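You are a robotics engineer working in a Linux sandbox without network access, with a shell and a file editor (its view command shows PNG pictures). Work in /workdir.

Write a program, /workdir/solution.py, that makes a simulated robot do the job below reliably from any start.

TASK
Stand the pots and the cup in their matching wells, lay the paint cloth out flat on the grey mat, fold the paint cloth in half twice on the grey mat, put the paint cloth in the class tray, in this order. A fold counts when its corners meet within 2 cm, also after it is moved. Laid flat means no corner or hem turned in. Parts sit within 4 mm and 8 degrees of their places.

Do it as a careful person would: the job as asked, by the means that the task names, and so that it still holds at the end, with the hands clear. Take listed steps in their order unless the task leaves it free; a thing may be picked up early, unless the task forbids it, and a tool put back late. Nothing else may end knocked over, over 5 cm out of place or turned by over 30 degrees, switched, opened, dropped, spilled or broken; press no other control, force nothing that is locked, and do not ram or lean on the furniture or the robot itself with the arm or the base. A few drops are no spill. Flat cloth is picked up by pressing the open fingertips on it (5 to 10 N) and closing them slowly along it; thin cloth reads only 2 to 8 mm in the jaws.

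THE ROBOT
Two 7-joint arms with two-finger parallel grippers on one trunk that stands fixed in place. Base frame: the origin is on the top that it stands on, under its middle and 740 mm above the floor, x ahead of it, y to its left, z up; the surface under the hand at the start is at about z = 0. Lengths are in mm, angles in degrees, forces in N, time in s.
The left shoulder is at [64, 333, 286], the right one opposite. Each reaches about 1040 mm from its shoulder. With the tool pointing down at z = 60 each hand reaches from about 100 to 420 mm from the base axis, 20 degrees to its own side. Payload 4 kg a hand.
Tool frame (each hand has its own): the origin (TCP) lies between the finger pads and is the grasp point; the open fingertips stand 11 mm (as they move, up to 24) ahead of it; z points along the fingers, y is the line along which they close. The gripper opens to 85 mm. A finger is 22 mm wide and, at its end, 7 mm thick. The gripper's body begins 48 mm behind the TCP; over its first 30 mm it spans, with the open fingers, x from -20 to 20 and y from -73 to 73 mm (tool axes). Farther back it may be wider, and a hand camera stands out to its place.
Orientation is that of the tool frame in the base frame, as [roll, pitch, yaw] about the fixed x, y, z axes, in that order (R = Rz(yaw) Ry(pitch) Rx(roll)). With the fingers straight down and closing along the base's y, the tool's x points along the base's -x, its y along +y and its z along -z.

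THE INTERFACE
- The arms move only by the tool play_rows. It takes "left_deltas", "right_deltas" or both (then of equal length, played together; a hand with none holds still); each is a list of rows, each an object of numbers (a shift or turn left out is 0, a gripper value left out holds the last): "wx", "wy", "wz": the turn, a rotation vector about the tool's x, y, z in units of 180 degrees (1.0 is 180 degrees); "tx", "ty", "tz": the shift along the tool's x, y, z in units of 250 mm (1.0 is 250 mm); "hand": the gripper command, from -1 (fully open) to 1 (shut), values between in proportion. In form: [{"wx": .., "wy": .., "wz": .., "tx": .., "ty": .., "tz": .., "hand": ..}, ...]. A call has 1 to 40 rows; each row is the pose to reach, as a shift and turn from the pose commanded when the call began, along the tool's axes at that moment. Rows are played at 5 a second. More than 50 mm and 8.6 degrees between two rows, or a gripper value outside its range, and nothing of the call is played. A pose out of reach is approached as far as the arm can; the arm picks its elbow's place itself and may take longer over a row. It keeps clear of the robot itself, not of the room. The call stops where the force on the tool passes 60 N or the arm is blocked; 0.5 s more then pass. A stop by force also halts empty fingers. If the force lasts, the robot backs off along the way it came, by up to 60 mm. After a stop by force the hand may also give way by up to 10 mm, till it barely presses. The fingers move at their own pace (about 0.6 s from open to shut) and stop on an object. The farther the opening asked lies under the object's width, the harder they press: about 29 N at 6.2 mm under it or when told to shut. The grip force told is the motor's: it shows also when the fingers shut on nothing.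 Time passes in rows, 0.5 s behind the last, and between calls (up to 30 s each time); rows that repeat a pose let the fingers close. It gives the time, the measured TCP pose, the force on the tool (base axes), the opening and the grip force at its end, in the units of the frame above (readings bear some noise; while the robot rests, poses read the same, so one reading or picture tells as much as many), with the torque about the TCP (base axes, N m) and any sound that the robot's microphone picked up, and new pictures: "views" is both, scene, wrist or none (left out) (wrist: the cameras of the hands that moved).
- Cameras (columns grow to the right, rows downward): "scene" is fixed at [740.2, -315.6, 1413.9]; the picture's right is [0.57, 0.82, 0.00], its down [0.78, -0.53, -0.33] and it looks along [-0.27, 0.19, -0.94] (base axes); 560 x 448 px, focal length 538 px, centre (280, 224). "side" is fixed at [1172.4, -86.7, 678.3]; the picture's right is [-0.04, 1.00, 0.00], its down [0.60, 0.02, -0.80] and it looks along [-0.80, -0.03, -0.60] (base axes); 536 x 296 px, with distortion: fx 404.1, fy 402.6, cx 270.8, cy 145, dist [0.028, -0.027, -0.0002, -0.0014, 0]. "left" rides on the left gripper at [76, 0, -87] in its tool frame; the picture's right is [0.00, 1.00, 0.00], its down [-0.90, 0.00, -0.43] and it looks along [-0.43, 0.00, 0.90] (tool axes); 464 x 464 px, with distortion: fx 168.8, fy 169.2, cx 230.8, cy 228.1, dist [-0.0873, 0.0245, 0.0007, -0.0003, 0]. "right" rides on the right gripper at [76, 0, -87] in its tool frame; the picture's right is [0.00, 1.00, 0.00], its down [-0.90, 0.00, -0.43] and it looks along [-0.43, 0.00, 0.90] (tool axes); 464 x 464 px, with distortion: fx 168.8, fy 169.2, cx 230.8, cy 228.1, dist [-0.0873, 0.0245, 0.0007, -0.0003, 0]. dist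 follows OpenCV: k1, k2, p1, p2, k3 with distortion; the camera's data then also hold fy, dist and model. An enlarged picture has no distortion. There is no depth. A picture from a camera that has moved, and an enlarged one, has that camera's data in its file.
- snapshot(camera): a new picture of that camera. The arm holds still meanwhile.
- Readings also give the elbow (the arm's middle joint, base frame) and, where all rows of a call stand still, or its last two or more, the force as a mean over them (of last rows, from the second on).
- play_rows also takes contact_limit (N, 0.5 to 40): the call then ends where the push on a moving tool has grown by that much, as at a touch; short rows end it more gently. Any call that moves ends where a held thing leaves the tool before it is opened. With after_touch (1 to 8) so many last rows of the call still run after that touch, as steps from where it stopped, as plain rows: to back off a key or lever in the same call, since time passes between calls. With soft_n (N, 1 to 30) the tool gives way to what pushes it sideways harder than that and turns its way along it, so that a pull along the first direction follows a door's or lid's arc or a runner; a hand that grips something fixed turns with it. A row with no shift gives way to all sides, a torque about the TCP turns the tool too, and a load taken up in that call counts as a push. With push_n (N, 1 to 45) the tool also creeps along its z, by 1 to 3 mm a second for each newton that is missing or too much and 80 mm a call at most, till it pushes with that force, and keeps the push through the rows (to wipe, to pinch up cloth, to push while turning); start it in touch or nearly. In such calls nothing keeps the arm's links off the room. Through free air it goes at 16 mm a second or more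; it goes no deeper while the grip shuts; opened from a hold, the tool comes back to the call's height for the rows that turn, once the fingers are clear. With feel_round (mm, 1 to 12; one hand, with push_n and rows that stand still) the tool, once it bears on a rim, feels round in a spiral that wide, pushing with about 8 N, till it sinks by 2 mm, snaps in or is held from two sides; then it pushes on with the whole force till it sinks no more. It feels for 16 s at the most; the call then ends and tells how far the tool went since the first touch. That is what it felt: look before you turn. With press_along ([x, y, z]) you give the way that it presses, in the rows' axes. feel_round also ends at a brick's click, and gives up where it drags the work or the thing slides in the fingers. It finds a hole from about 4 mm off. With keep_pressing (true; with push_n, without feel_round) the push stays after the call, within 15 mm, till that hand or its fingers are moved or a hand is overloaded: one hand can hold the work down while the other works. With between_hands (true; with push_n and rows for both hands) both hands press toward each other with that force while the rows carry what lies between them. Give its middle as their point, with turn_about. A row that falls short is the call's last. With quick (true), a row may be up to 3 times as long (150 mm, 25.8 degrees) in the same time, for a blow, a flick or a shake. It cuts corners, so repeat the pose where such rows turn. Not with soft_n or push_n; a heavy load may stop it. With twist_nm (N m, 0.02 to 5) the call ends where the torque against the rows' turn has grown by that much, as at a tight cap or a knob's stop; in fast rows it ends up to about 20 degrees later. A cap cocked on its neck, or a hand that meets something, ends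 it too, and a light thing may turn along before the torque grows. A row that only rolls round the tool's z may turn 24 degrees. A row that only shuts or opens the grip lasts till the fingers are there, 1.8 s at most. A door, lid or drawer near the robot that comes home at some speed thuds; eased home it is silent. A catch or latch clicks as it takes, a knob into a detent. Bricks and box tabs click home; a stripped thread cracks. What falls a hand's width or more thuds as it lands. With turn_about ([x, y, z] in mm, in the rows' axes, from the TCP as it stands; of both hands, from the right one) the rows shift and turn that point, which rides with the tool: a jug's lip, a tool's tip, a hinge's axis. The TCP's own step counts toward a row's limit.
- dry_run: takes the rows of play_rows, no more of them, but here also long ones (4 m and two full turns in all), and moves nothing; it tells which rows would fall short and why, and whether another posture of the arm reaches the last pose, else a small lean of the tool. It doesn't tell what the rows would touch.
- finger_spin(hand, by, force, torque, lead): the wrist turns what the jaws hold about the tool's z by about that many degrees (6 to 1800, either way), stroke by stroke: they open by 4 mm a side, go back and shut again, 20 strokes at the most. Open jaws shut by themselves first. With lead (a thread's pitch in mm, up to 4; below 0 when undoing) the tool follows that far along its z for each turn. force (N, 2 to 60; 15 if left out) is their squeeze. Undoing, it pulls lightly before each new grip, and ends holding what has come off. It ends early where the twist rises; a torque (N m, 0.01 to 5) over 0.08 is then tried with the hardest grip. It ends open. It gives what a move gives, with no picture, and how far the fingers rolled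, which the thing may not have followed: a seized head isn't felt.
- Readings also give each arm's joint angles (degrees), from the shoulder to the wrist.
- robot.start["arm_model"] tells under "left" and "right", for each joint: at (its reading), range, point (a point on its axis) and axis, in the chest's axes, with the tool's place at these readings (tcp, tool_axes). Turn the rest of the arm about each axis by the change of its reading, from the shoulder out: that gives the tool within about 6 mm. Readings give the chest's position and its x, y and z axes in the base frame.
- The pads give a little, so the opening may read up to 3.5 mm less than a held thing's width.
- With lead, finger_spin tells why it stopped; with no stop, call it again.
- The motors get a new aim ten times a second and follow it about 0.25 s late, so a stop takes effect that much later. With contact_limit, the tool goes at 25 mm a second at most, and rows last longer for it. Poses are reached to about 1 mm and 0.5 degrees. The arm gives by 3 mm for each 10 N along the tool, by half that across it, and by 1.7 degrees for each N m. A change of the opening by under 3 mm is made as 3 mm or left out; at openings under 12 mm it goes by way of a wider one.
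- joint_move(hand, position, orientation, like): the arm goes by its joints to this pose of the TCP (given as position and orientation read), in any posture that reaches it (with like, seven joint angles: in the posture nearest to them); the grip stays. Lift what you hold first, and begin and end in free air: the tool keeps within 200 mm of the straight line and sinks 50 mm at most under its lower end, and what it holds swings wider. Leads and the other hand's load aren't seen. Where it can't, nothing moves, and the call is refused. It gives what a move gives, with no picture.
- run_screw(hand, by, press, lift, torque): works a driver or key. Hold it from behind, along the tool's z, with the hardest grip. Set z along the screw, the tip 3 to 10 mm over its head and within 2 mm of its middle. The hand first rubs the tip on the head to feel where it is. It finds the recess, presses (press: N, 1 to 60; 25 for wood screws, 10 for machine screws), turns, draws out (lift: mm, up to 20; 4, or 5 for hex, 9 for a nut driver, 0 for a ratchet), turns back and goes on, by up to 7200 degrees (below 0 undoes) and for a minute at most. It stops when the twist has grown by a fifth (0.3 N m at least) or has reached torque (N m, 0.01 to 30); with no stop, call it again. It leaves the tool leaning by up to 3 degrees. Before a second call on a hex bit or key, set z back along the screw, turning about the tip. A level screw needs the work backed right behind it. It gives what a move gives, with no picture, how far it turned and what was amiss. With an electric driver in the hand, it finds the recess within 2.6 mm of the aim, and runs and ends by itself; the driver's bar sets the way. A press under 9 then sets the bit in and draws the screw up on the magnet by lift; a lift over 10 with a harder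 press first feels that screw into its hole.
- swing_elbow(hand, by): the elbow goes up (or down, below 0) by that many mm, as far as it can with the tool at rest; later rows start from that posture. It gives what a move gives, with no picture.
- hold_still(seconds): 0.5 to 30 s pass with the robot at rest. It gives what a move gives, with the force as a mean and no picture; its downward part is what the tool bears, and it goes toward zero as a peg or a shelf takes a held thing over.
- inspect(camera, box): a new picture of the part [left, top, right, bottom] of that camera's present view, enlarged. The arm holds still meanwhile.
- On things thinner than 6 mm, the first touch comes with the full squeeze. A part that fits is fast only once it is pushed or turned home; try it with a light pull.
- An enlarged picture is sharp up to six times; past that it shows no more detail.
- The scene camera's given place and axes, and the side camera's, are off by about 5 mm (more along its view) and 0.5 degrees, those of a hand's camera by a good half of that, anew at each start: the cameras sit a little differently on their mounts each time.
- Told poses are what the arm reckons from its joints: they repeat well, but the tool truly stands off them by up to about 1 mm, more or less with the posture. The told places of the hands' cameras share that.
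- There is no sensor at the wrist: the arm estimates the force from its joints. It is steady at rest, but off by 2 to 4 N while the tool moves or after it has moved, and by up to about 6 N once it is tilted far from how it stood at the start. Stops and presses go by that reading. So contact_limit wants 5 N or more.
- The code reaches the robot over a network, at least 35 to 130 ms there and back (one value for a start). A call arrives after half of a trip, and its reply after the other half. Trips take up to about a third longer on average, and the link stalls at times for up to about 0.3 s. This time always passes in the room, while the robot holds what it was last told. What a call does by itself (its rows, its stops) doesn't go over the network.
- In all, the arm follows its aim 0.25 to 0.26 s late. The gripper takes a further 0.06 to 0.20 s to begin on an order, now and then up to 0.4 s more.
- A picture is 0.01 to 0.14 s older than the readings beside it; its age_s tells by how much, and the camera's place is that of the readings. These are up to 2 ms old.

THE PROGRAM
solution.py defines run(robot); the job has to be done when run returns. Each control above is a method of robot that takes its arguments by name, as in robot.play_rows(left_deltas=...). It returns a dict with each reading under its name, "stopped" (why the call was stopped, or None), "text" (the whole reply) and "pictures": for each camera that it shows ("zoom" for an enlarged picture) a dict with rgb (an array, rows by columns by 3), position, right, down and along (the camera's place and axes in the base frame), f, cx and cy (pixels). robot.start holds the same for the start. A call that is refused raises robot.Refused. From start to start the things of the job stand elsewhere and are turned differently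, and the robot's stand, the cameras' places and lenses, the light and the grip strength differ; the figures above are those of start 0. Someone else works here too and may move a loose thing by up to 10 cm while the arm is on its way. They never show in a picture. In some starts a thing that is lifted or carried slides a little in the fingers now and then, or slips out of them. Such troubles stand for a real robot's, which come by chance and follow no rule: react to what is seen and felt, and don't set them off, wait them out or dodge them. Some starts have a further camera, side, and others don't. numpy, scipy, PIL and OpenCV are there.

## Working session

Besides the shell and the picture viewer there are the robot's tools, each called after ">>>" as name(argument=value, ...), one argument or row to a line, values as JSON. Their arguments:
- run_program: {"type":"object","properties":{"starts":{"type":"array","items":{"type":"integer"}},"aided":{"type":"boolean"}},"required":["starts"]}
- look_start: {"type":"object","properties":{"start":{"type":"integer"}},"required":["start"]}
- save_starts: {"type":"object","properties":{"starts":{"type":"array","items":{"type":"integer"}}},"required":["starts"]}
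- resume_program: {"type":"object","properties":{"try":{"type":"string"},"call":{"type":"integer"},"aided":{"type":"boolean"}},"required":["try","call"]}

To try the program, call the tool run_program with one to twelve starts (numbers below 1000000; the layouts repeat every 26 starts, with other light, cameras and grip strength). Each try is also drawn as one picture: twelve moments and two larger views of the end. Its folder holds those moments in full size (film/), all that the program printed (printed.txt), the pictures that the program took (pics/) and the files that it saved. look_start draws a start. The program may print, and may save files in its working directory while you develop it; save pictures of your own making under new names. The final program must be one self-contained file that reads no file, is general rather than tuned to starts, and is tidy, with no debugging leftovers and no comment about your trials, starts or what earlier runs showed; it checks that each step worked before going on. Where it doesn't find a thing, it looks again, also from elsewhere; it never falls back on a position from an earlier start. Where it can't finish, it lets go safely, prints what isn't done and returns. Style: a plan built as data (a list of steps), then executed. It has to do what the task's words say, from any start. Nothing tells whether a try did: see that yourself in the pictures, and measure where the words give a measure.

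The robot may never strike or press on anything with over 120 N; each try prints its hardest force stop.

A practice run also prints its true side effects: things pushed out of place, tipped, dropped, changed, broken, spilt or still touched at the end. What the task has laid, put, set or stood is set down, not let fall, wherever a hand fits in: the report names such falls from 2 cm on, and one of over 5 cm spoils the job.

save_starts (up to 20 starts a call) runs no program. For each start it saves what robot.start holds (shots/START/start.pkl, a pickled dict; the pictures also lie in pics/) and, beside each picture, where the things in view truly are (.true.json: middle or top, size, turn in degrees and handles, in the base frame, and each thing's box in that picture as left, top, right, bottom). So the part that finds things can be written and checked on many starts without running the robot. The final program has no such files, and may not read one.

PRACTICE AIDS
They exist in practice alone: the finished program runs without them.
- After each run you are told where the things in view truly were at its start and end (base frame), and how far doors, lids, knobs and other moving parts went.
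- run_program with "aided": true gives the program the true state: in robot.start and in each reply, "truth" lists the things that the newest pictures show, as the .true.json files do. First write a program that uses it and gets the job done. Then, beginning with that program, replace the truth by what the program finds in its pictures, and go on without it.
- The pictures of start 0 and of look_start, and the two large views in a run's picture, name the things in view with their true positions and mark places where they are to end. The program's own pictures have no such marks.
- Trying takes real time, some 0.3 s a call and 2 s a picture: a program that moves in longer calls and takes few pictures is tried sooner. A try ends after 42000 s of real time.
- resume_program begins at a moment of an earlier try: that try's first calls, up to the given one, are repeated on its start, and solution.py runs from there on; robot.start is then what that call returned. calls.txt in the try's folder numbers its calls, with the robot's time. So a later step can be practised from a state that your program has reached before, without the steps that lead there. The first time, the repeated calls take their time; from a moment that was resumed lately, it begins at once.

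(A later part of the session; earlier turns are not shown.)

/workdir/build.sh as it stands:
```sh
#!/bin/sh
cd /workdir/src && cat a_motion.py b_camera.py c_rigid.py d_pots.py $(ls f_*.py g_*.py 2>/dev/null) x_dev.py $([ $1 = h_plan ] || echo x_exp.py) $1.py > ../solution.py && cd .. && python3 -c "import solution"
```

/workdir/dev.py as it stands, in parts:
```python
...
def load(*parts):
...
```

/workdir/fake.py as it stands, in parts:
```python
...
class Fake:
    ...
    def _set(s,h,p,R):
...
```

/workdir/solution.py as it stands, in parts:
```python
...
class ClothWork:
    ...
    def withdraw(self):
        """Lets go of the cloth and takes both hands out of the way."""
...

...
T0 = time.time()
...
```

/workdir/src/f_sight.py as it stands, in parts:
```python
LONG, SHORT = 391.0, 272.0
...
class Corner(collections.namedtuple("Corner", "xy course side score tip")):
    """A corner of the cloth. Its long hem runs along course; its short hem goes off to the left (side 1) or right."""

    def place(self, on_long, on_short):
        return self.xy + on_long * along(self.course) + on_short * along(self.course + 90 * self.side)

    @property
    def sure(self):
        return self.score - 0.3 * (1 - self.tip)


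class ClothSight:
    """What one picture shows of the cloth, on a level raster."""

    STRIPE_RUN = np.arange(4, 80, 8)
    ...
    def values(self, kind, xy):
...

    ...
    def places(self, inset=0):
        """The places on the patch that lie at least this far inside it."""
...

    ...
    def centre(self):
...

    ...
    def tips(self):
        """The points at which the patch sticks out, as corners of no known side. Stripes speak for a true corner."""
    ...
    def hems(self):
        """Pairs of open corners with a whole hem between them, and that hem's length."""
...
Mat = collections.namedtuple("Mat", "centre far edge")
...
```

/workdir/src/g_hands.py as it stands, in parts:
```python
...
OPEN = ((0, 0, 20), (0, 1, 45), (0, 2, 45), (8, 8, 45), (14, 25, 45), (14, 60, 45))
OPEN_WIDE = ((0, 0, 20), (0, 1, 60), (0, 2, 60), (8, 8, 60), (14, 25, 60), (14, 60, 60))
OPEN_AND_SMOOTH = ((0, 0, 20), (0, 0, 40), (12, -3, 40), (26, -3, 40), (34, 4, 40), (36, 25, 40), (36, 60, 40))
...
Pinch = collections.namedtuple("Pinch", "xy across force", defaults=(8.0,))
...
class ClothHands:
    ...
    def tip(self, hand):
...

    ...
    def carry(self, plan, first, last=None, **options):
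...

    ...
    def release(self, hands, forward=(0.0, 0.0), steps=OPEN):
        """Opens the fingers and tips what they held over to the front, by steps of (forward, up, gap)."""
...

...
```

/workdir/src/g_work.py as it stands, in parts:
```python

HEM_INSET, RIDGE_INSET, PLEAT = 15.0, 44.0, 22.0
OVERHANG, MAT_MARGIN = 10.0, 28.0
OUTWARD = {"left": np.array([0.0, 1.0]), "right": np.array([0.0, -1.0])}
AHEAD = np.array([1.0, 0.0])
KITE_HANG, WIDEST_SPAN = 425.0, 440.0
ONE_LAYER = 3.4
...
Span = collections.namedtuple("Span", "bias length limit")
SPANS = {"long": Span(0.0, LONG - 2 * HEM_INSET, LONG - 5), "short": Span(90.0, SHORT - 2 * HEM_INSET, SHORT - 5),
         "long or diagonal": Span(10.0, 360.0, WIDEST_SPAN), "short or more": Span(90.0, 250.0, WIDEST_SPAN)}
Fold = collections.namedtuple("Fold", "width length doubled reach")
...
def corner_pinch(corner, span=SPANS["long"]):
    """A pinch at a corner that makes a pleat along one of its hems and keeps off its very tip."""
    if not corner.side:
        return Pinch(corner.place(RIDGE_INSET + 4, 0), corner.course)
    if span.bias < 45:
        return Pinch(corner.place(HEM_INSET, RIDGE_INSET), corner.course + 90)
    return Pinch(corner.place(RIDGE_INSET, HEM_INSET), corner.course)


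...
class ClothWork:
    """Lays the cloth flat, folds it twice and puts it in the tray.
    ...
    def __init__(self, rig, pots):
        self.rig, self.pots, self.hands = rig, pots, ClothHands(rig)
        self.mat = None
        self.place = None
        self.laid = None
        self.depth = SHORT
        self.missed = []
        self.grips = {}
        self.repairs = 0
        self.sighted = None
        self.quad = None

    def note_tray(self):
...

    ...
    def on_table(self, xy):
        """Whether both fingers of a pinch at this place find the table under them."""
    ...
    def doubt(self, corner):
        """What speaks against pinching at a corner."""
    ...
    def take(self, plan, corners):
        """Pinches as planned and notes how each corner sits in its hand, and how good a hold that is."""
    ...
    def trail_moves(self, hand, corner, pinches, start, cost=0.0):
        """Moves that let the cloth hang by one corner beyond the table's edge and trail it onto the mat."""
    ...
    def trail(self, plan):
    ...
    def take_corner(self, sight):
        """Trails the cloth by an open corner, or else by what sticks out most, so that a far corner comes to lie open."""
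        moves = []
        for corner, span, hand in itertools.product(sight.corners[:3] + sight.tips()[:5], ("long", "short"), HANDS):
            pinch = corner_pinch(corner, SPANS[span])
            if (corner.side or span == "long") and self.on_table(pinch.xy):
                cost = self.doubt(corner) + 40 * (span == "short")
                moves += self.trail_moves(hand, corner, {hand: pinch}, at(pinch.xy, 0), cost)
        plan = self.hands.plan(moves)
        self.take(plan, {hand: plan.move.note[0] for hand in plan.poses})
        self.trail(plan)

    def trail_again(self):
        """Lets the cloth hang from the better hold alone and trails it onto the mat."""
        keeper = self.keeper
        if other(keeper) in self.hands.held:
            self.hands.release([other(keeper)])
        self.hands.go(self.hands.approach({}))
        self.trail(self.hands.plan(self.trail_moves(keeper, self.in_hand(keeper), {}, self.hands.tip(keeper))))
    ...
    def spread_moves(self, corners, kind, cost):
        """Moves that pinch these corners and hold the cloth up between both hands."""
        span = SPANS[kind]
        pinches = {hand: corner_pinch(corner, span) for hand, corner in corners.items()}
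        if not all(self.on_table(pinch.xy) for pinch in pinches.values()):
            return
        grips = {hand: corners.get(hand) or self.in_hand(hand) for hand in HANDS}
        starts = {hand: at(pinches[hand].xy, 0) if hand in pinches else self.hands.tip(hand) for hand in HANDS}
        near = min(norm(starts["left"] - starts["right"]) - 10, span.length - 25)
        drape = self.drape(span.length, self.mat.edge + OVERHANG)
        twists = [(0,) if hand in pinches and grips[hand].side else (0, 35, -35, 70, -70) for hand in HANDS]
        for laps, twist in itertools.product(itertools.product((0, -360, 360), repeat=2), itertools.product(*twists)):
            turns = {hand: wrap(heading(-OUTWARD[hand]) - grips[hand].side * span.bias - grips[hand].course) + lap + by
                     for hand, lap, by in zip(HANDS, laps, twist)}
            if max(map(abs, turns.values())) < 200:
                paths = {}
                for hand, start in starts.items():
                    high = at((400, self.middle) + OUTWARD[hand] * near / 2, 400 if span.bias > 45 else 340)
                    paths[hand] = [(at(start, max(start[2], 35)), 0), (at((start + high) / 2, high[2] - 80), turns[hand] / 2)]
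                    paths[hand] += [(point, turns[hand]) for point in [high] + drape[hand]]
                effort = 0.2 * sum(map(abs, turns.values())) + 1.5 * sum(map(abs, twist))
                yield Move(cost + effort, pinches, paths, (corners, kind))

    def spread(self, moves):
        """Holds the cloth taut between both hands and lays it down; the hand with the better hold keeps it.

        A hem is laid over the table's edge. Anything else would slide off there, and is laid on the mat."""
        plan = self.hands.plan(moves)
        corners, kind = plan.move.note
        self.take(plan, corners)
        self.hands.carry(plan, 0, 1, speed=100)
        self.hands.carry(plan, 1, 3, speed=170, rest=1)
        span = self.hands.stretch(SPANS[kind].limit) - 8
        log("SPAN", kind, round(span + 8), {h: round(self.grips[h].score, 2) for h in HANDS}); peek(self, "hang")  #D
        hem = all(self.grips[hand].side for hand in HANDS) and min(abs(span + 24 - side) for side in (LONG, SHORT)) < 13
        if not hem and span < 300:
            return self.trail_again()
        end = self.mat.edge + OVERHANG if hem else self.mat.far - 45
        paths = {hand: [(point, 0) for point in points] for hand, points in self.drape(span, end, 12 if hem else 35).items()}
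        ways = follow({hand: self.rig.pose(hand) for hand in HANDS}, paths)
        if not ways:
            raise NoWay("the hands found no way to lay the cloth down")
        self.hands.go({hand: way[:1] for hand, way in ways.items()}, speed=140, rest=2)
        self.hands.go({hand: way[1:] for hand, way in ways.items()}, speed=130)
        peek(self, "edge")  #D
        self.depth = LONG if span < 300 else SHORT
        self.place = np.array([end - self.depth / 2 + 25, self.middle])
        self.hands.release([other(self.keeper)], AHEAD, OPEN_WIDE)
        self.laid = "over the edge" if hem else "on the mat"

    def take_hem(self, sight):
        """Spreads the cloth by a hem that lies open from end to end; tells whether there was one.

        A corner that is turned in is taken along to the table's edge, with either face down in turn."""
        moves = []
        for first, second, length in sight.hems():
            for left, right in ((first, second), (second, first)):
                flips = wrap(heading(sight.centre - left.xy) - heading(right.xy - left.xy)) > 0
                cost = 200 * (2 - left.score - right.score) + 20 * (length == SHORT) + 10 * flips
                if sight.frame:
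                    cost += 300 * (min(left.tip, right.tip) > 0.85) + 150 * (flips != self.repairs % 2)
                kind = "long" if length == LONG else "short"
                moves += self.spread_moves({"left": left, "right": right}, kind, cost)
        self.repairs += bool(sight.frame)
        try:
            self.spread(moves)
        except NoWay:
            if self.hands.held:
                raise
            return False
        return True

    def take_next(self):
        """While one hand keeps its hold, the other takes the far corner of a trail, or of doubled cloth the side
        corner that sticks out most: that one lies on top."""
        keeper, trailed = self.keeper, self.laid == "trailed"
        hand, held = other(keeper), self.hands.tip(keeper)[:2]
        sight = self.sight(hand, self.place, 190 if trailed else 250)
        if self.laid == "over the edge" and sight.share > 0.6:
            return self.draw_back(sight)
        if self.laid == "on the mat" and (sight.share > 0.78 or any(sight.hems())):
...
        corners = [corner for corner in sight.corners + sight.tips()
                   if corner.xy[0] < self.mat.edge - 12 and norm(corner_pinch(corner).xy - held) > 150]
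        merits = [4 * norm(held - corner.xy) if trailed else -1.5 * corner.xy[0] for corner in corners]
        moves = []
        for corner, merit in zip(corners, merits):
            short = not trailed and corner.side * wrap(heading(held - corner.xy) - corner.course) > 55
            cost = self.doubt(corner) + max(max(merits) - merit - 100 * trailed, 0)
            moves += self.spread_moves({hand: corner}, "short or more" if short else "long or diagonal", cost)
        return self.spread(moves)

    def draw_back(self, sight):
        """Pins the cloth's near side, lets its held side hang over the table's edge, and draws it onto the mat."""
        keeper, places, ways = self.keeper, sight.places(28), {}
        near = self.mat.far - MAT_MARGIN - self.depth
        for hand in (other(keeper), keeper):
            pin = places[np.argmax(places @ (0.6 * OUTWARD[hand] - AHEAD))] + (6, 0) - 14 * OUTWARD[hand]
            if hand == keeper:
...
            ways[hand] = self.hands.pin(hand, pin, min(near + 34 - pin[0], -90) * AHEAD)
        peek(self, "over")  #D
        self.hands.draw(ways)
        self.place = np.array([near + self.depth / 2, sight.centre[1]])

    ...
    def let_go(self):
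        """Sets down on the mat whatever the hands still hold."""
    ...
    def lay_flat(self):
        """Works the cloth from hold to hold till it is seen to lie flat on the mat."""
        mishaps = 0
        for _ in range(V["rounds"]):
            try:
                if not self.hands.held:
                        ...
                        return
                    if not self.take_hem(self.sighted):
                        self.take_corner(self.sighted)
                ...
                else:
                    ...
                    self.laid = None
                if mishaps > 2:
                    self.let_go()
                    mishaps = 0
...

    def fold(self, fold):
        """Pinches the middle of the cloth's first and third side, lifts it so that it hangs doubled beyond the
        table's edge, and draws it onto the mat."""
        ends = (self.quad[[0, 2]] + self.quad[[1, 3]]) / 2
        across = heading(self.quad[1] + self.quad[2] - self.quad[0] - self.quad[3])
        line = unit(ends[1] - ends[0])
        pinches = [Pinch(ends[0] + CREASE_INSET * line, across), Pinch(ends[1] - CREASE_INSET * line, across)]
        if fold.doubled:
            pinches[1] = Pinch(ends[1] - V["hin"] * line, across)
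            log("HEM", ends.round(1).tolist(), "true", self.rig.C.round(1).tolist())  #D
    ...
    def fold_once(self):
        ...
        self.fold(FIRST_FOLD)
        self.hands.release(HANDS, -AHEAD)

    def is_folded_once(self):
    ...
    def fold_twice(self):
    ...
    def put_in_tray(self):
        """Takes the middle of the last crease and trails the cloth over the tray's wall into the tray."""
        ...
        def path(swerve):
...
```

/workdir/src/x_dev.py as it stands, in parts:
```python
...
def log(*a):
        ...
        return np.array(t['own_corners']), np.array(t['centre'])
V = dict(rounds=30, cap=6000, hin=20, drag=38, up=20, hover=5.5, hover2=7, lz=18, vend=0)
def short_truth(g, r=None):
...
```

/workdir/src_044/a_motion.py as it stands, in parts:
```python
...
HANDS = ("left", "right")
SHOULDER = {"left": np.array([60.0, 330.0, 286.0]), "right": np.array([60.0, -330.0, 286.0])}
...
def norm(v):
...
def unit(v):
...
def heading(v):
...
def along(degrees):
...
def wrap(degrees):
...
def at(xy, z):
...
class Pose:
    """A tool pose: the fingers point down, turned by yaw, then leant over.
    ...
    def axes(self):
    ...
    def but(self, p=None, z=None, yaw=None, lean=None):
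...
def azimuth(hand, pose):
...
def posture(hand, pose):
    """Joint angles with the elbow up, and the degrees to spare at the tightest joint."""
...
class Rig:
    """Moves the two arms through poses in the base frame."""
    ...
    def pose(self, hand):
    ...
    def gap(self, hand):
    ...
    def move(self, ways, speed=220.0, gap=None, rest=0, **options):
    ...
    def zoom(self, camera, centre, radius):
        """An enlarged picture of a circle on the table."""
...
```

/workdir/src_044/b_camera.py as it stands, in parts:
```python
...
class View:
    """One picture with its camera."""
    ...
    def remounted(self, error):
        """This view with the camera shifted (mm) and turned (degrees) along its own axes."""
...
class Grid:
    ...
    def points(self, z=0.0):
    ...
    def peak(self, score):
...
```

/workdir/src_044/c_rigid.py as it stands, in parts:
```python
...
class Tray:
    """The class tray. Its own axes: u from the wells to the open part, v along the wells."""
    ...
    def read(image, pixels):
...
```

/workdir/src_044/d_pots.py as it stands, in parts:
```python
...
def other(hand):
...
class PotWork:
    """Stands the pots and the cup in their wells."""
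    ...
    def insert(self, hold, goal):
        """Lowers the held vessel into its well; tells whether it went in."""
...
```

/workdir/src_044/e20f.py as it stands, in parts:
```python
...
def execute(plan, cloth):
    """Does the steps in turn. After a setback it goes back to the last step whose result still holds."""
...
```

```bash
cd /workdir; python3 - <<'E'
p='src/g_work.py'; s=open(p).read()
def rep(a,b,n=1):
    global s
    assert s.count(a)>=1,a
    s=s.replace(a,b) if n==0 else s.replace(a,b,n)
rep('''         "long or diagonal": Span(10.0, 360.0, WIDEST_SPAN), "short or more": Span(90.0, 250.0, WIDEST_SPAN)}''',
    '''         "long or diagonal": Span(10.0, 360.0, WIDEST_SPAN)}''')
rep('''        self.repairs = 0
''','''        self.repairs = 0
        self.stacked = False
''')
rep('''        """Trails the cloth by an open corner, or else by what sticks out most, so that a far corner comes to lie open."""
        moves = []
        for corner, span, hand in itertools.product(sight.corners[:3] + sight.tips()[:5], ("long", "short"), HANDS):
            pinch = corner_pinch(corner, SPANS[span])
            if (corner.side or span == "long") and self.on_table(pinch.xy):
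                cost = self.doubt(corner) + 40 * (span == "short")
                moves += self.trail_moves(hand, corner, {hand: pinch}, at(pinch.xy, 0), cost)
        plan = self.hands.plan(moves)
        self.take(plan, {hand: plan.move.note[0] for hand in plan.poses})
        self.trail(plan)
''','''        """Trails the cloth by an open corner, or else by what sticks out most, so that a far corner comes to lie open.

        A stack would stay folded if it were held by its corners: it is taken lightly by the middle of its top layer."""
        corners, moves = sight.corners[:3] + sight.tips()[:5], []
        if self.stacked:
            corners = [Corner(sight.middle - TIP_INSET * along(course), course, 0, 0.0, 1.0) for course in range(0, 360, 45)]
        for corner, span, hand in itertools.product(corners, ("long", "short"), HANDS):
            pinch = corner_pinch(corner, SPANS[span])._replace(force=5.0 if self.stacked else 8.0)
            if (corner.side or span == "long") and self.on_table(pinch.xy):
                cost = self.doubt(corner) + 40 * (span == "short")
                moves += self.trail_moves(hand, corner, {hand: pinch}, at(pinch.xy, 0), cost)
        self.stacked = False
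        plan = self.hands.plan(moves)
        self.take(plan, {hand: plan.move.note[0] for hand in plan.poses})
        self.stacked = self.rig.gap(self.keeper) > 2 * ONE_LAYER
        self.trail(plan)
''')
rep("return Pinch(corner.place(RIDGE_INSET + 4, 0), corner.course)","return Pinch(corner.place(TIP_INSET, 0), corner.course)")
rep("HEM_INSET, RIDGE_INSET, PLEAT = 15.0, 44.0, 22.0","HEM_INSET, RIDGE_INSET, TIP_INSET = 15.0, 44.0, 48.0")
rep('''        """Moves that pinch these corners and hold the cloth up between both hands."""''',
'''        """Moves that pinch these corners and hold the cloth up between both hands.

        One hand rises first, so that no part of the cloth stays lying across the line between them."""''')
rep('''        twists = [(0,) if hand in pinches''','''        first = max(HANDS, key=lambda hand: grips[hand].score - (hand in pinches))
        twists = [(0,) if hand in pinches''')
rep('''                    paths[hand] = [(at(start, max(start[2], 35)), 0), (at((start + high) / 2, high[2] - 80), turns[hand] / 2)]
''','''                    steep = at((400, self.middle) + OUTWARD[hand] * 70, KITE_HANG - 0.75 * near * (hand != first))
                    lifted = at(start, max(start[2], 35))
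                    paths[hand] = [(lifted, 0), ((lifted + steep) / 2, turns[hand] / 3), (steep, 2 * turns[hand] / 3)]
''')
rep('''        self.hands.carry(plan, 1, 3, speed=170, rest=1)
''','''        self.hands.carry(plan, 1, 4, speed=170, rest=1)
        self.stacked = False
''')
rep("else self.mat.far - 45","else self.mat.far - 105")
rep('''                cost = 200 * (2 - left.score - right.score) + 20 * (length == SHORT) + 10 * flips
                if sight.frame:
''','''                cost = 200 * (2 - left.score - right.score) + 20 * (length == SHORT) + 10 * flips
                if sight.share < 0.85 and length == LONG:
                    cost += 150 + min(left.xy[0], right.xy[0]) - sight.places()[:, 0].min()
                if sight.frame:
''')
a=s.index('    def take_next'); b=s.index('    def draw_back')
s=s[:a]+'''    def take_next(self):
        """While one hand keeps its hold, the other takes the far corner of a trail, or of doubled cloth the side
        corner that sticks out most: that one lies on top. If a short hem lies open, both hands are freed for it."""
        keeper, trailed = self.keeper, self.laid == "trailed"
        hand, held = other(keeper), self.hands.tip(keeper)[:2]
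        sight = self.sight(hand, self.place, 190 if trailed else 250)
        if self.laid == "over the edge" and sight.share > 0.6:
            return self.draw_back(sight)
        if self.laid == "on the mat":
            peaks = sorted(sight.corners, key=lambda corner: corner.xy[0])[:1]
            if (sight.share > 0.78 or any(length == SHORT for _, _, length in sight.hems())
                    or any(abs(wrap(heading(held - peak.xy) - peak.course - 90 * peak.side)) < 30 for peak in peaks)):
                return self.hands.release([keeper], AHEAD, OPEN_WIDE)
        corners = [corner for corner in sight.corners + sight.tips()
                   if corner.xy[0] < self.mat.edge - 12 and norm(corner_pinch(corner).xy - held) > 150]
        merits = [4 * norm(held - corner.xy) if trailed else -1.5 * corner.xy[0] for corner in corners]
        moves = []
        for corner, merit in zip(corners, merits):
            cost = self.doubt(corner) + max(max(merits) - merit - 100 * trailed, 0)
            moves += self.spread_moves({hand: corner}, "long or diagonal", cost)
        return self.spread(moves)

'''+s[b:]
rep('''                    if not self.take_hem(self.sighted):''','''                    if self.stacked or not self.take_hem(self.sighted):''')
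rep('''                if mishaps > 2:
''','''                if mishaps > 2 or self.stacked:
''')
rep('''        ends = (self.quad[[0, 2]] + self.quad[[1, 3]]) / 2
''','''        self.stacked = True
        ends = (self.quad[[0, 2]] + self.quad[[1, 3]]) / 2
''')
rep('''        if fold.doubled:
            points[-2:]''','''        if fold.doubled or V["same"]:
            points[-2:]''')
rep('''        self.hands.release(HANDS, -AHEAD)
''','''        self.hands.release(HANDS, -AHEAD, OPEN_AND_SMOOTH if V["same"] else OPEN)
''')
open(p,'w').write(s)
p='src/f_sight.py'; s=open(p).read()
rep('''    @property
    def share(self):''','''    @property
    def middle(self):
        """The place that lies deepest within the patch and near to its centre."""
        depth = ndimage.distance_transform_edt(self.patch) * self.grid.step
        return self.grid.peak(depth - 0.3 * np.hypot(self.grid.x - self.centre[0], self.grid.y - self.centre[1]))[0]

    @property
    def share(self):''')
open(p,'w').write(s)
E
sed -i 's/lz=18, vend=0/lz=18, vend=0, same=False/' src/x_dev.py; grep -n PLEAT src/[a-h]_*.py; ls t1[0-8].py; head -30 t18.py t17.py | cut -c1-220
```

```text
t10.py
t11.py
t12.py
t13.py
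t14.py
t15.py
t16.py
t17.py
t18.py
==> t18.py <==
import sys, os, importlib, numpy as np
sys.path.insert(0,'/workdir'); import solution as S; from fake import Fake
os.makedirs('/tmp/x_start6',exist_ok=True); os.chdir('/tmp/x_start6')
S.log=lambda *a: print(*a) if not str(a[0]).startswith('     .') else None
f=Fake(6,S)
for h,p in (('right',(460,-100,330)),('left',(400,540,330))):
    f.yaw[h]=150; f._set(h,np.array(p),S.Pose(p,150).axes)
f.start=dict(f.st)
S.pics=lambda g,tag,*a,**k: print('PIC',tag,{h:(S.tip_of(g.pose(h)).round().tolist(),round(g.pose(h).yaw),g.pose(h).lean.round().tolist()) for h in S.HANDS},S.arms_room(g.pose('left'),g.pose('right')))
S.peek=lambda W,tag,*a: S.pics(W.rig,tag)
S.Rig.gap=lambda s,h: 2.0
Q=[[[374,322],[374,-68],[510,-68],[510,322]],[[438,195],[438,59],[633,59],[633,195]],[[0,0]]*4]
def shows(W,*a): W.quad=np.array(Q.pop(0),float); W.rig.C=np.zeros((4,3))
def flat(W): W.quad=np.array([(632,337),(637,-53),(363,-54),(359,332)],float)
S.ClothWork.shows_fold=shows; S.ClothWork.is_flat=flat
S.run(f)

==> t17.py <==
import sys, os, importlib, numpy as np
sys.path.insert(0,'/workdir'); import solution as S; from fake import Fake
os.makedirs('/tmp/x_start13',exist_ok=True); os.chdir('/tmp/x_start13')
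S.log=lambda *a: print(*a) if not str(a[0]).startswith('     .') else None
f=Fake(13,S)
for h,p in (('right',(459.3,-3.6,28.5)),('left',(461.7,244.7,26.9))):
    f.yaw[h]=270; f._set(h,np.array(p),S.Pose(p,270).axes); f.st[h+'_finger_gap']=2.5
f.start=dict(f.st)
S.pics=lambda g,tag,*a,**k: print('PIC',tag,{h:(S.tip_of(g.pose(h)).round().tolist(),round(g.pose(h).yaw),g.pose(h).lean.round().tolist()) for h in S.HANDS},S.arms_room(g.pose('left'),g.pose('right')))
Cs=[np.array([[560,259,1],[564,256,2],[562,-21,8],[559,-16,1.]]),np.array([[600,225,1],[600,225,2],[600,225,8],[600,225,1.]])]
def corners(g): g.C=Cs.pop(0); return g.C
S.corners=corners
def shows(W,*a): W.quad=np.array([[464,30],[464,225],[600,225],[600,30.]])
S.ClothWork.shows_fold=shows
S.run(f)
```

```bash
cd /workdir; for f in t12 t13 t14 t15 t16; do echo "== $f"; head -3 $f.py | cut -c1-200; done; cat sights.py | cut -c1-220; grep -n -m3 -B6 -A3 "^SIGHT 3" runs/037_start1/log.txt | cut -c1-250
```

```text
== t12
import dev,cd,numpy as np,cv2
from scipy import ndimage
ns=dev.load('a_motion','b_camera')
== t13
import dev,cd,numpy as np,cv2,sys,time,re,os
ns=dev.load('a_motion','b_camera','f_sight')
def draw(S,v,C,c,label,R=250,sc=0.55):
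== t14
import dev,cd,numpy as np,cv2,sys,glob
ns=dev.load('a_motion','b_camera','f_sight'); ns['log']=print
for L in cd.looks(['014','019']):
== t15
import sys, glob, numpy as np, dev, cv2
import solution as S
S.log=lambda *a:None
== t16
import dev, numpy as np
ns = dev.load('a_motion','b_camera','c_rigid','d_pots','f_sight','g_hands','g_work','x_dev','x_exp'); globals().update(ns)
A0 = np.array([380., -4]); K = A0 + (181, -14)
import sys,glob,os,cv2,numpy as np,dev
run=sys.argv[1]; rows=[]; sz=int(os.environ.get('SZ',150)); mx=int(os.environ.get('MAX',10))
for s in sys.argv[2:]:
    s,_,sel=s.partition(':'); fs=sorted(glob.glob(f'runs/{run}_start{s}/sight*.png')); ims=[]
    for f in fs:
        k=int(f[-6:-4])
        if sel and str(k) not in sel.split(','): continue
        im=cv2.imread(f)[...,::-1]; m=int(os.environ.get('CROP',30)); im=im[m:-m,m:-m]
        im=cv2.resize(im,(sz,sz),interpolation=cv2.INTER_AREA if sz<im.shape[0] else cv2.INTER_CUBIC); cv2.putText(im,f'{s}:{k}',(2,11),0,0.4,(255,255,0),1); ims.append(im)
    rows.append(ims[:mx])
n=max(map(len,rows)); z=np.zeros((sz,sz,3),np.uint8)
dev.save('a.png',dev.tiles([i for r in rows for i in r],int(os.environ['COLS'])) if os.environ.get('COLS') else dev.tiles([i for r in rows for i in r+[z]*(n-len(r))],n))
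198-PEEK hang None ('[[365,226,180],[395,-103,326],[386,11,172],[406,364,324]]', 0.22)
199-     . t=241.1 R1314 l:[310.7,342.8,246.7] F[2,-2,0] g2.9 q[10,5,14,114,-1,72,84] r:[306.3,-89.3,245.8] F[0,4,0] g2.3 q[48,9,4,109,-1,62,-123] 
200-     . t=244.9 R1357 l:[616.0,341.8,56.7] F[1,-1,-1] g2.9 q[7,49,14,81,-14,52,92] r:[615.7,-89.4,58.3] F[-1,2,0] g2.3 q[27,54,7,69,-7,58,-99] 
201-PEEK edge None ('[[452,229,1],[608,-100,20],[462,20,1],[622,359,18]]', 0.47)
202-     . t=247.8 R1388 r:[630.0,-88.6,118.6] F[0,2,-2] g59.5 q[26,51,8,62,-6,67,-99] 
203-     . t=252.9 R1444 r:[453.2,73.0,361.3] F[0,1,-1] g85.3 q[38,38,-19,44,12,100,-6] right
204:SIGHT 3 right 252.9 ('[[443,234,1],[612,-84,1],[465,21,1],[623,359,19]]', 0.53) [(0, 0, 1, 0.99, 1.0), (2, 1, -1, 0.99, 1.0)]
205-  plan 7 51 42 ({'right': Corner(xy=array([464.92487024,  19.51841913]), course=np.float64(62.81412512896361), side=-1, score=0.9923864006996155, tip=1.0)}, 'long or diagonal') {'right': (243, [-0.0, -0.0])}
206-   dry: every row is in reach
207-     . t=256.8 R1487 r:[510.6,12.6,68.4] F[-1,2,-1] g50.4 q[26,50,-21,78,19,55,12] 
```

```bash
cd /workdir; ./build.sh h_plan; cat > t25.py <<'E'
"""replays the planning at the sights of a run on the kinematic stand-in: t25.py RUN dx [starts]"""
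import sys,os,glob,re,json,time,numpy as np,dev,solution as S
from fake import Fake
run,dx=sys.argv[1],float(sys.argv[2]); os.makedirs('/tmp/rp',exist_ok=True)
S.log=lambda *a: None; S.peek=lambda *a: None
S.Rig.gap=lambda s,h: 2.5
for d in sorted(glob.glob(f'/workdir/runs/{run}_start*'),key=lambda d:int(d.split('start')[1])):
    st=d.split('start')[1]
    if sys.argv[3:] and st not in sys.argv[3:]: continue
    T=open(d+'/log.txt').read(); m=re.search(r'^tray \[(.*?)\] (\S+) \[.*?\] \[(.*?)\]',T,re.M); mount=np.array(m[3].split(),float)
    mm=re.findall(r'^MAT Mat\(centre=array\(\[(.*?)\]\).*?edge=np.float64\((.*?)\)',T,re.M)[-1]; mc=np.array(mm[0].split(','),float)
    zs=[f[:-5] for f in sorted(glob.glob(d+'/pics/*zoom.json')) if json.load(open(f))['position'][2]<650]
    last={}; span=None; out=[]
    for l in T.split('\n'):
        for h,p,g,q in re.findall(r' ([lr]):\[(.*?)\] F\[.*?\] g([\d.]+) q\[(.*?)\]',l): last['left' if h=='l' else 'right']=(np.array(p.split(','),float),float(g),np.array(q.split(','),float))
        if l.startswith('SPAN'): span=int(re.search(r' (\d+) ',l)[1])
        if l.startswith('FLAT'): break
        if not l.startswith('SIGHT'): continue
        n,hand=int(l.split()[1]),l.split()[2]; keeper=S.other(hand); held=last[keeper][1]<14
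        laid=None if not held else 'trailed' if last[keeper][0][2]>120 else 'on the mat' if last[keeper][0][0]<mc[0]+250 else 'edge'
        if laid=='edge': continue
        shift=np.array([dx*(laid=='on the mat'),0,0])
        f=Fake(int(st)%26,S)
        for h,(p,g,q) in last.items():
            best=min((S.Pose(p,0,lean*S.unit(p[:2]-S.SHOULDER[h][:2])) for lean in range(-72,49,6)),key=lambda P:abs((S.posture(h,P)[0] or [0]*7)[5]-q[5])+abs((S.posture(h,P)[0] or [0]*7)[3]-q[3]))
            yaw=S.azimuth(h,best)+180-q[6]*(1 if h=='left' else -1); f.yaw[h]=yaw; f._set(h,p+shift,best.but(yaw=yaw).axes)
        f.start=dict(f.st); g=S.Rig(f); P=S.PotWork(g); P.tray=S.Tray(np.array(m[1].split(),float),float(m[2]),[]); W=S.ClothWork(g,P); W.note_tray()
        W.mat=S.Mat(mc,mc[0]+250,float(mm[1])); pic=dev.pic(zs[n-1]); pic['position']=np.array(pic['position'])+shift
        v=S.View(pic,85).remounted(mount*(hand=='right')); c=(v.position+v.axes[2]*(-v.position[2]/v.axes[2][2]))[:2]
        sight=S.ClothSight(v,c,300,1.0); W.sight=lambda *a: sight; W.place=c; W.laid=laid
        if sight.centre is None: continue
        res=[]
        def spread(moves):
            p=W.hands.plan(moves); ways={h:p.ways[h] for h in p.ways}
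            res.append(f"{'+'.join(h[0].upper() for h in p.poses)} {p.move.note[1][:6]} c{p.cost:.0f}({p.move.cost:.0f}) side{[int(k.side) for k in p.move.note[0].values()]} arms{min(arms(a,b) for a,b in zip(ways['left'],ways['right']))}")
        ns=dev.load('a_motion','b_camera','c_rigid','d_pots','x_exp') if 'ns' not in globals() else ns; arms=ns['arms_room']
        W.spread=spread; W.hands.release=lambda *a: res.append('release'); t=time.time()
        try:
            if held:
                W.hands.held={keeper}; course=S.heading(-S.OUTWARD[keeper]) if laid!='trailed' else S.heading(c-last[keeper][0][:2])-30
                W.grips[keeper]=S.Corner(None,course-g.pose(keeper).yaw,1,0.9,1); W.take_next()
            if not held or res==['release']:
                W.hands.held=set()
                if not W.take_hem(sight): res.append('nohem')
        except S.NoWay: res.append('NOWAY')
        out.append(f"#{n} {(laid or '-')[:2]}: {' '.join(res)}"+(f' {time.time()-t:.0f}s' if time.time()-t>5 else ''))
    print(st,' | '.join(o for o in out if not o.endswith('-: nohem')),flush=True)
E
(python3 t25.py 037 -60 1 4 5 6 7 8 > /tmp/a.txt 2>&1 &  python3 t25.py 037 -60 13 16 17 20 22 31 > /tmp/b.txt 2>&1; wait); cat /tmp/a.txt /tmp/b.txt | cut -c1-900
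```

```text
1 #2 tr: R long o c94(48) side[-1] arms68 | #3 on: release nohem | #5 tr: L long o c179(151) side[0] arms46 | #6 on: release nohem | #7 on: release nohem | #8 tr: L long o c144(129) side[0] arms65 | #9 on: release nohem | #11 tr: R long o c72(19) side[1] arms50 | #12 on: R long o c31(17) side[-1] arms54 | #14 -: L+R long c36(21) side[-1, 1] arms59
4 #2 tr: R long o c57(26) side[-1] arms83 | #3 tr: L long o c43(22) side[-1] arms90 | #4 on: R long o c193(136) side[0] arms62 | #5 on: R long o c23(11) side[-1] arms82 | #7 tr: L long o c147(133) side[0] arms69 | #8 on: L long o c24(12) side[1] arms74 | #10 -: L+R long c335(319) side[-1, 1] arms64
5 #2 tr: R long o c40(20) side[-1] arms64 | #3 on: L long o c25(10) side[1] arms94 | #5 tr: R long o c45(15) side[1] arms51 | #6 on: release nohem | #8 tr: R long o c98(77) side[-1] arms61 | #9 on: R long o c96(82) side[-1] arms70 | #10 on: R long o c67(54) side[-1] arms76 | #11 -: L+R long c224(209) side[1, -1] arms50 | #13 tr: R long o c45(15) side[1] arms49 | #14 on: R long o c21(10) side[-1] arms56 | #15 -: L+R short c137(111) side[-1, 1] arms77
6 #2 tr: R long o c34(21) side[-1] arms95 | #3 on: L long o c23(9) side[1] arms97 | #5 tr: R long o c67(16) side[1] arms51 | #6 on: release nohem | #7 -: L+R short c131(90) side[-1, 1] arms75 | #9 tr: L long o c46(32) side[1] arms60 | #10 on: L long o c133(119) side[0] arms86 | #11 on: release nohem | #12 on: release nohem | #13 on: release nohem | #14 tr: R long o c49(32) side[1] arms67 | #15 on: release nohem | #16 on: R long o c22(10) side[-1] arms50 | #18 tr: L long o c41(27) side[-1] arms57 | #19 on: R long o c108(92) side[-1] arms46 | #20 -: L+R long c247(231) side[1, -1] arms50 | #22 tr: R long o c106(94) side[-1] arms57 | #23 on: release nohem | #24 on: R long o c74(63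) side[-1] arms53
7 #2 tr: R long o c25(20) side[-1] arms105 | #3 on: L long o c18(13) side[1] arms96
8 #2 tr: R long o c49(21) side[-1] arms64 | #3 on: L long o c30(13) side[1] arms97 | #4 -: L+R short c95(76) side[-1, 1] arms50 | #5 tr: R long o c73(16) side[1] arms48 | #6 on: release nohem | #7 tr: L long o c163(148) side[0] arms78 | #8 on: release nohem | #9 on: release nohem | #10 on: release nohem | #11 tr: R long o c43(22) side[-1] arms95 | #12 on: L long o c27(10) side[1] arms97 | #14 tr: R long o c141(126) side[-1] arms61 | #15 tr: R long o c68(16) side[1] arms49 | #16 on: release nohem | #18 tr: R long o c35(21) side[-1] arms59 | #19 on: release nohem | #20 tr: R long o c164(130) side[0] arms95 | #21 tr: R long o c153(131) side[0] arms95
13 #2 tr: R long o c51(25) side[-1] arms79 | #3 on: L long o c78(64) side[1] arms91
16 #2 tr: R long o c112(75) side[-1] arms65 | #3 on: release nohem | #4 tr: R long o c51(23) side[-1] arms58 | #5 on: L long o c24(11) side[1] arms91 | #7 tr: R long o c169(134) side[0] arms57 | #8 on: release nohem | #10 tr: L long o c69(54) side[-1] arms95 | #11 on: R long o c193(171) side[0] arms121 | #12 on: release L+R short c153(114) side[-1, 1] arms64 | #13 -: L+R short c128(104) side[-1, 1] arms60 | #15 tr: R long o c32(16) side[1] arms60 | #16 on: release nohem | #17 tr: R long o c183(129) side[0] arms43 | #18 on: release nohem
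17 #2 tr: R long o c47(20) side[-1] arms62 | #3 on: release nohem | #4 on: release nohem | #6 tr: R long o c58(27) side[-1] arms66 | #7 on: L long o c31(12) side[1] arms92 | #9 tr: R long o c62(15) side[1] arms52 | #10 on: R long o c26(8) side[-1] arms52 | #12 tr: R long o c24(6) side[1] arms122 | #14 -: L+R long c37(20) side[-1, 1] arms101
20 #2 tr: R long o c48(20) side[-1] arms68 | #3 on: L long o c28(14) side[1] arms95 | #4 tr: L long o c43(27) side[1] arms100 | #5 on: R long o c94(82) side[-1] arms83 | #7 on: R long o c58(44) side[-1] arms94 | #8 -: L+R long c217(201) side[1, -1] arms62 | #10 tr: L long o c50(35) side[-1] arms94 | #11 on: R long o c20(8) side[-1] arms90 | #13 tr: R long o c70(56) side[-1] arms59 | #14 on: release nohem | #15 tr: L long o c51(39) side[1] arms67 | #16 on: R long o c25(14) side[-1] arms86 | #18 -: L+R long c37(21) side[-1, 1] arms59
22 #2 tr: L long o c75(60) side[-1] arms61 | #3 on: R long o c19(14) side[-1] arms58 | #4 on: L long o c11(4) side[1] arms78
31 #2 tr: R long o c47(20) side[-1] arms73 | #3 on: L long o c28(11) side[1] arms99 | #5 tr: R long o c58(14) side[1] arms50 | #6 on: R long o c22(10) side[-1] arms56 | #8 tr: R long o c40(21) side[-1] arms65 | #9 on: L long o c26(9) side[1] arms99 | #10 -: L+R short c152(120) side[-1, 1] arms53 | #11 tr: R long o c33(21) side[-1] arms58 | #12 on: release nohem | #13 on: release nohem | #14 on: release nohem | #15 on: release L+R long c195(172) side[1, -1] arms60 | #18 -: L+R long c37(21) side[-1, 1] arms59
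```

```bash
cd /workdir; for s in 5 6 8; do grep -v "^     \.\|^       !\|dry:" runs/037_start$s/log.txt | grep -A5 "^SIGHT 3 " | cut -c1-260; echo; done
```

```text
SIGHT 3 left 217.6 ('[[442,214,1],[598,-96,8],[517,-5,1],[633,274,2]]', 0.57) [(3, 44, -1, 1.0, 1.0), (0, 3, 1, 0.98, 1.0)]
SIGHT 4 right 224.8 ('[[442,214,1],[599,-115,1],[517,-5,1],[633,274,2]]', 0.58) [(3, 39, -1, 1.0, 1.0), (0, 2, 1, 0.98, 1.0)]
  plan 37 18 6 (Corner(xy=array([440.47644142, 213.72176708]), course=np.float64(-70.20265750861006), side=1, score=0.9804027080535889, tip=1.0), array([-0.93969262,  0.34202014])) {'left': (110, [-0.0, 0.0])}
   press left 9.9 1.0
PINCH {'left': (4.4, 7)}
SIGHT 5 right 259.7 ('[[283,186,132],[573,169,1],[668,124,7],[436,172,1]]', 0.38) [(2, 3, 1, 1.0, 1.0), (2, 132, -1, 0.95, 0.2)]

SIGHT 3 left 216.8 ('[[434,224,1],[618,-96,15],[523,40,1],[688,318,1]]', 0.62) [(0, 2, 1, 1.0, 1.0), (3, 6, -1, 0.97, 0.9)]
SIGHT 4 right 223.8 ('[[434,224,1],[612,-110,1],[523,40,1],[688,318,1]]', 0.63) [(0, 5, 1, 0.99, 1.0), (3, 8, -1, 0.95, 1.0)]
  plan 35 16 3 (Corner(xy=array([438.61363597, 222.8563977 ]), course=np.float64(-68.63824007477984), side=1, score=0.9900031089782715, tip=1.0), array([-0.93969262,  0.34202014])) {'left': (111, [-0.0, 0.0])}
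   press left 11.6 1.0
PINCH {'left': (2.4, 10)}
SIGHT 5 right 253.4 ('[[284,191,118],[587,84,1],[666,163,1],[387,184,2]]', 0.44) [(1, 85, -1, 1.0, 1.0), (2, 6, 1, 1.0, 1.0)]

SIGHT 3 left 296.6 ('[[442,216,1],[609,-96,11],[501,17,4],[639,296,1]]', 0.57) [(0, 4, 1, 0.99, 1.0), (3, 36, -1, 0.92, 1.0)]
SIGHT 4 right 304.1 ('[[442,216,1],[601,-126,2],[501,17,4],[639,296,1]]', 0.59) [(0, 2, 1, 0.99, 1.0), (3, 31, -1, 0.92, 1.0)]
  plan 33 15 2 (Corner(xy=array([440.77879959, 217.34361412]), course=np.float64(-67.46191097677183), side=1, score=0.9948862195014954, tip=1.0), array([-0.93969262,  0.34202014])) {'left': (113, [-0.0, 0.0])}
   press left 8.7 1.6
PINCH {'left': (4.8, 8)}
SIGHT 5 right 339.3 ('[[288,186,131],[579,140,1],[675,148,1],[434,165,1]]', 0.41) [(2, 1, 1, 0.99, 1.0), (1, 122, -1, 0.94, 1.0)]
```

```bash
cd /workdir; sed 's/^        res=\[\]/        res=[]; n==3 and print([(k.xy.round().tolist(),round(k.course),k.side,round(k.score,2)) for k in sight.corners],[h[2] for h in sight.hems()],c,zs[n-1])/' t25.py > /tmp/t.py; PYTHONPATH=. python3 /tmp/t.py 037 -60 6 | head -1
```

```text
Traceback (most recent call last):
  File "/tmp/t.py", line 2, in <module>
    import sys,os,glob,re,json,time,numpy as np,dev,solution as S
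  File "/workdir/dev.py", line 2, in <module>
    import numpy as np, cv2
ModuleNotFoundError: No module named 'cv2'
```

```bash
cd /workdir; cp /tmp/t.py t25b.py; python3 t25b.py 037 -60 6 2>&1| head -1
```

```text
[([372.0, 223.0], -68, 1, 1.0)] [] [255.70263362 215.45631294] /workdir/runs/037_start6/pics/117_zoom
```

```bash
cd /workdir; rm t25b.py; python3 - <<'E'
s=open('t25.py').read()
s=s.replace("c=(v.position+v.axes[2]*(-v.position[2]/v.axes[2][2]))[:2]","ray=np.append((np.array(v.rgb.shape[1::-1])/2-v.centre)/v.focal,1)@v.axes; c=(v.position-ray*v.position[2]/ray[2])[:2]").replace("c,300,1.0","c,330,1.0").replace("note[1][:6]","note[1][:9].replace('long or d','D')")
open('t25.py','w').write(s)
E
(python3 t25.py 037 -60 1 4 5 6 7 8 > /tmp/a.txt 2>&1 &  python3 t25.py 037 -60 13 16 17 20 22 31 > /tmp/b.txt 2>&1; wait); cat /tmp/a.txt /tmp/b.txt | sed 's/#[0-9]* tr: [LR] D [^|]*| //g; s/ arms[0-9]*//g' | cut -c1-700
```

```text
1 #3 on: release nohem | #6 on: release nohem | #7 on: release nohem | #9 on: release nohem | #12 on: R D c33(19) side[-1] | #14 -: L+R long c316(301) side[-1, 1]
4 #4 on: release nohem | #5 on: R D c23(11) side[-1] | #8 on: L D c24(12) side[1] | #10 -: L+R long c330(315) side[-1, 1]
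5 #3 on: release L+R short c84(62) side[-1, 1] | #6 on: release nohem | #9 on: R D c86(72) side[-1] | #10 on: release L+R long c225(210) side[1, -1] | #11 -: L+R long c223(208) side[1, -1] | #14 on: release L+R short c137(108) side[-1, 1] | #15 -: L+R short c137(110) side[-1, 1] | #17 -: L+R short c344(323) side[1, -1]
6 #3 on: release L+R short c85(64) side[-1, 1] | #6 on: release L+R long c215(201) side[1, -1] | #7 -: L+R short c133(92) side[-1, 1] | #10 on: release nohem | #11 on: release nohem | #12 on: release nohem | #13 on: release nohem | #15 on: release nohem | #16 on: R D c23(11) side[-1] | #19 on: release L+R long c245(229) side[1, -1] | #20 -: L+R long c246(231) side[1, -1] | #23 on: release nohem | #24 on: R D c72(61) side[-1]
7 #3 on: release L+R short c112(89) side[-1, 1] | #4 -: L+R short c105(88) side[-1, 1] | #6 -: L+R short c345(322) side[1, -1]
8 #3 on: release L+R short c96(73) side[-1, 1] | #6 on: release nohem | #8 on: release nohem | #9 on: release nohem | #10 on: release nohem | #12 on: release L+R short c118(97) side[-1, 1] | #16 on: release nohem | #19 on: release nohem | #21 tr: R D c162(141) side[0]
13 #3 on: release L+R short c91(70) side[-1, 1] | #4 -: L+R short c87(70) side[-1, 1] | #6 -: L+R short c347(322) side[1, -1]
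16 #3 on: release nohem | #5 on: release L+R short c125(90) side[-1, 1] | #8 on: release nohem | #11 on: R D c201(182) side[0] | #12 on: release L+R short c143(116) side[-1, 1] | #13 -: L+R short c129(105) side[-1, 1] | #14 -: L+R short c188(164) side[-1, 1] | #16 on: release nohem | #18 on: release nohem | #20 -: L+R short c342(321) side[1, -1]
17 #3 on: release nohem | #4 on: release nohem | #7 on: release L+R short c131(94) side[-1, 1] | #10 on: R D c26(8) side[-1] | #14 -: L+R long c319(302) side[-1, 1]
20 #3 on: L D c29(14) side[1] | #5 on: R D c94(82) side[-1] | #7 on: release L+R long c219(204) side[1, -1] | #8 -: L+R long c394(378) side[-1, 1] | #11 on: release L+R short c153(107) side[-1, 1] | #14 on: release nohem | #16 on: R D c24(13) side[-1] | #18 -: L+R long c317(301) side[-1, 1]
22 #3 on: R D c18(13) side[-1] | #4 on: release L+R long c171(164) side[1, -1] | #5 -: L+R long c200(190) side[1, -1] | #7 -: L+R long c318(308) side[-1, 1]
31 #3 on: release L+R short c124(88) side[-1, 1] | #6 on: release L+R short c159(114) side[-1, 1] | #9 on: release L+R short c133(96) side[-1, 1] | #12 on: release L+R long c245(223) side[1, -1] | #13 on: release nohem | #14 on: release nohem | #15 on: release L+R long c189(167) side[1, -1] | #16 -: L+R long c183(167) side[1, -1] | #18 -: L+R long c317(301) side[-1, 1]
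```

```bash
cd /workdir; cat > src/e24.py <<'E'
STARTS = [122, 125, 104, 106, 107, 113, 114, 115, 116, 118, 119, 123]
TENTS = [dict(drag=34, hover=4.5, hover2=4.5), dict(drag=40, hover=6, hover2=8), dict(drag=46, hover=7, hover2=12)]
def run(robot):
    S = int(re.search(r'start(\d+)', os.getcwd())[1]); k = STARTS.index(S)
    V.update(cap=7200, rounds=30, same=bool(k % 2), **TENTS[k % 3]); log('VARIANT', V)
    V['cams'] = {None: ('scene',), 'foldlift': ('left',)}; V['skip'] = ('tent', 'shut', 'trayturn', 'traywall')
    rig = Rig(robot); pots = PotWork(rig); W = ClothWork(rig, pots)
    try:
        plan = make_plan(pots, W); n = [s.what for s in plan].index('lay the cloth flat on the mat')
        execute(plan, W)
        while time.time() - T0 < 5800:
            log('AGAIN', rig.now['t'], corners(rig).round().tolist()); V.update(same=not V['same']); execute(plan[n:], W)
        W.withdraw()
    except Exception as e:
        import traceback; log(traceback.format_exc())
    log('END', rig.now['t'], round(time.time() - T0))
E
sed -i '/^def run(robot):/,$d' /dev/null; python3 - <<'E'
s=open('/workdir/src/h_plan.py').read()
open('/workdir/src/g_x_plan.py.tmp','w').write(s)
E
rm src/g_x_plan.py.tmp; head -c 300 src/e20f.py; grep -c "def make_plan" solution.py; cat build.sh
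```

```text
Step = collections.namedtuple("Step", "what do check builds_on_last", defaults=(None, False))
SETBACKS = 8


def make_plan(pots, cloth):
    """The job's steps. One with no check of its own goes on till it sees that it is done."""
    return [Step("find the tray and its wells", pots.find_wells),
 1
#!/bin/sh
cd /workdir/src && cat a_motion.py b_camera.py c_rigid.py d_pots.py $(ls f_*.py g_*.py 2>/dev/null) x_dev.py $([ $1 = h_plan ] || echo x_exp.py) $1.py > ../solution.py && cd .. && python3 -c "import solution"sed: couldn't edit /dev/null: not a regular file
```

```bash
cd /workdir; cat src/h_plan.py src/e24.py > src/e24f.py; ./build.sh e24f; cat > t26.py <<'E'
import sys, os, numpy as np
sys.path.insert(0,'/workdir'); import solution as S; from fake import Fake
os.makedirs('/tmp/rp',exist_ok=True); os.chdir('/tmp/rp'); S.log=lambda *a: None; S.peek=lambda *a: None; S.Rig.gap=lambda s,h: 3.0
for mx,my,tall in [(360,20,0),(360,220,1),(410,20,1),(410,220,0),(360,120,0),(410,120,1)]:
    f=Fake(6,S)
    for h,p in (('right',(460,-100,330)),('left',(400,540,330))): f.yaw[h]=150; f._set(h,np.array(p),S.Pose(p,150).axes)
    f.start=dict(f.st); g=S.Rig(f); g.C=np.zeros((4,3)); P=S.PotWork(g); P.tray=S.Tray((mx+85,my-482),0,[]); P.stood=set(S.VESSELS); P.tray.paints=[p.paint for p in S.POTS]; P.check_tray=lambda: None
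    W=S.ClothWork(g,P); W.note_tray(); W.mat=S.Mat(np.array([mx,my]),mx+250,mx+290); m=W.middle; far=mx+222; S.V['same']=True
    rect=lambda c,a,b: c+np.array([[-a,b],[-a,-b],[a,-b],[a,b]])/2
    try:
        W.quad=np.roll(rect(np.array([far-195,m]),391,272),1,0) if tall else rect(np.array([far-136,m]),272,391)
        W.fold_once(); W.quad=rect(W.place,136,391); W.fold_twice(); W.quad=rect(W.place,200,136); q=W.quad
        W.put_in_tray(); print(mx,my,'ok',W.hands.tip('right').round(),round(g.pose('right').yaw),f.st['t'])
        for c in (P.tray.place(P.tray.BAY),q.mean(axis=0)):
            class Sg: corners=[]; middle=c; tips=lambda s: []
            W.stacked=True; W.take_corner(Sg()); print('   mid',W.hands.held,W.hands.tip(W.keeper).round()); W.let_go()
    except S.Mishap as e: print(mx,my,'FAIL',e)
E
python3 t26.py
```

```text
360 20 ok [ 472. -566.   74.] 180 71.2
   mid {'right'} [ 248. -126.  150.]
   mid {'right'} [ 248. -126.  150.]
360 220 ok [ 472. -366.   74.] 180 72.8
   mid {'left'} [225.  50. 150.]
   mid {'left'} [225.  50. 150.]
410 20 ok [ 522. -566.   74.] 180 75.0
   mid {'right'} [ 298. -126.  150.]
   mid {'right'} [ 298. -126.  150.]
410 220 ok [ 522. -366.   74.] 180 71.8
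   mid {'left'} [298. 226. 150.]
   mid {'left'} [298. 226. 150.]
360 120 ok [ 472. -466.   74.] 180 70.0
   mid {'right'} [248. -51. 150.]
   mid {'left'} [248. 126. 150.]
410 120 ok [ 522. -466.   74.] 180 73.6
   mid {'right'} [298. -51. 150.]
   mid {'left'} [298. 126. 150.]
```

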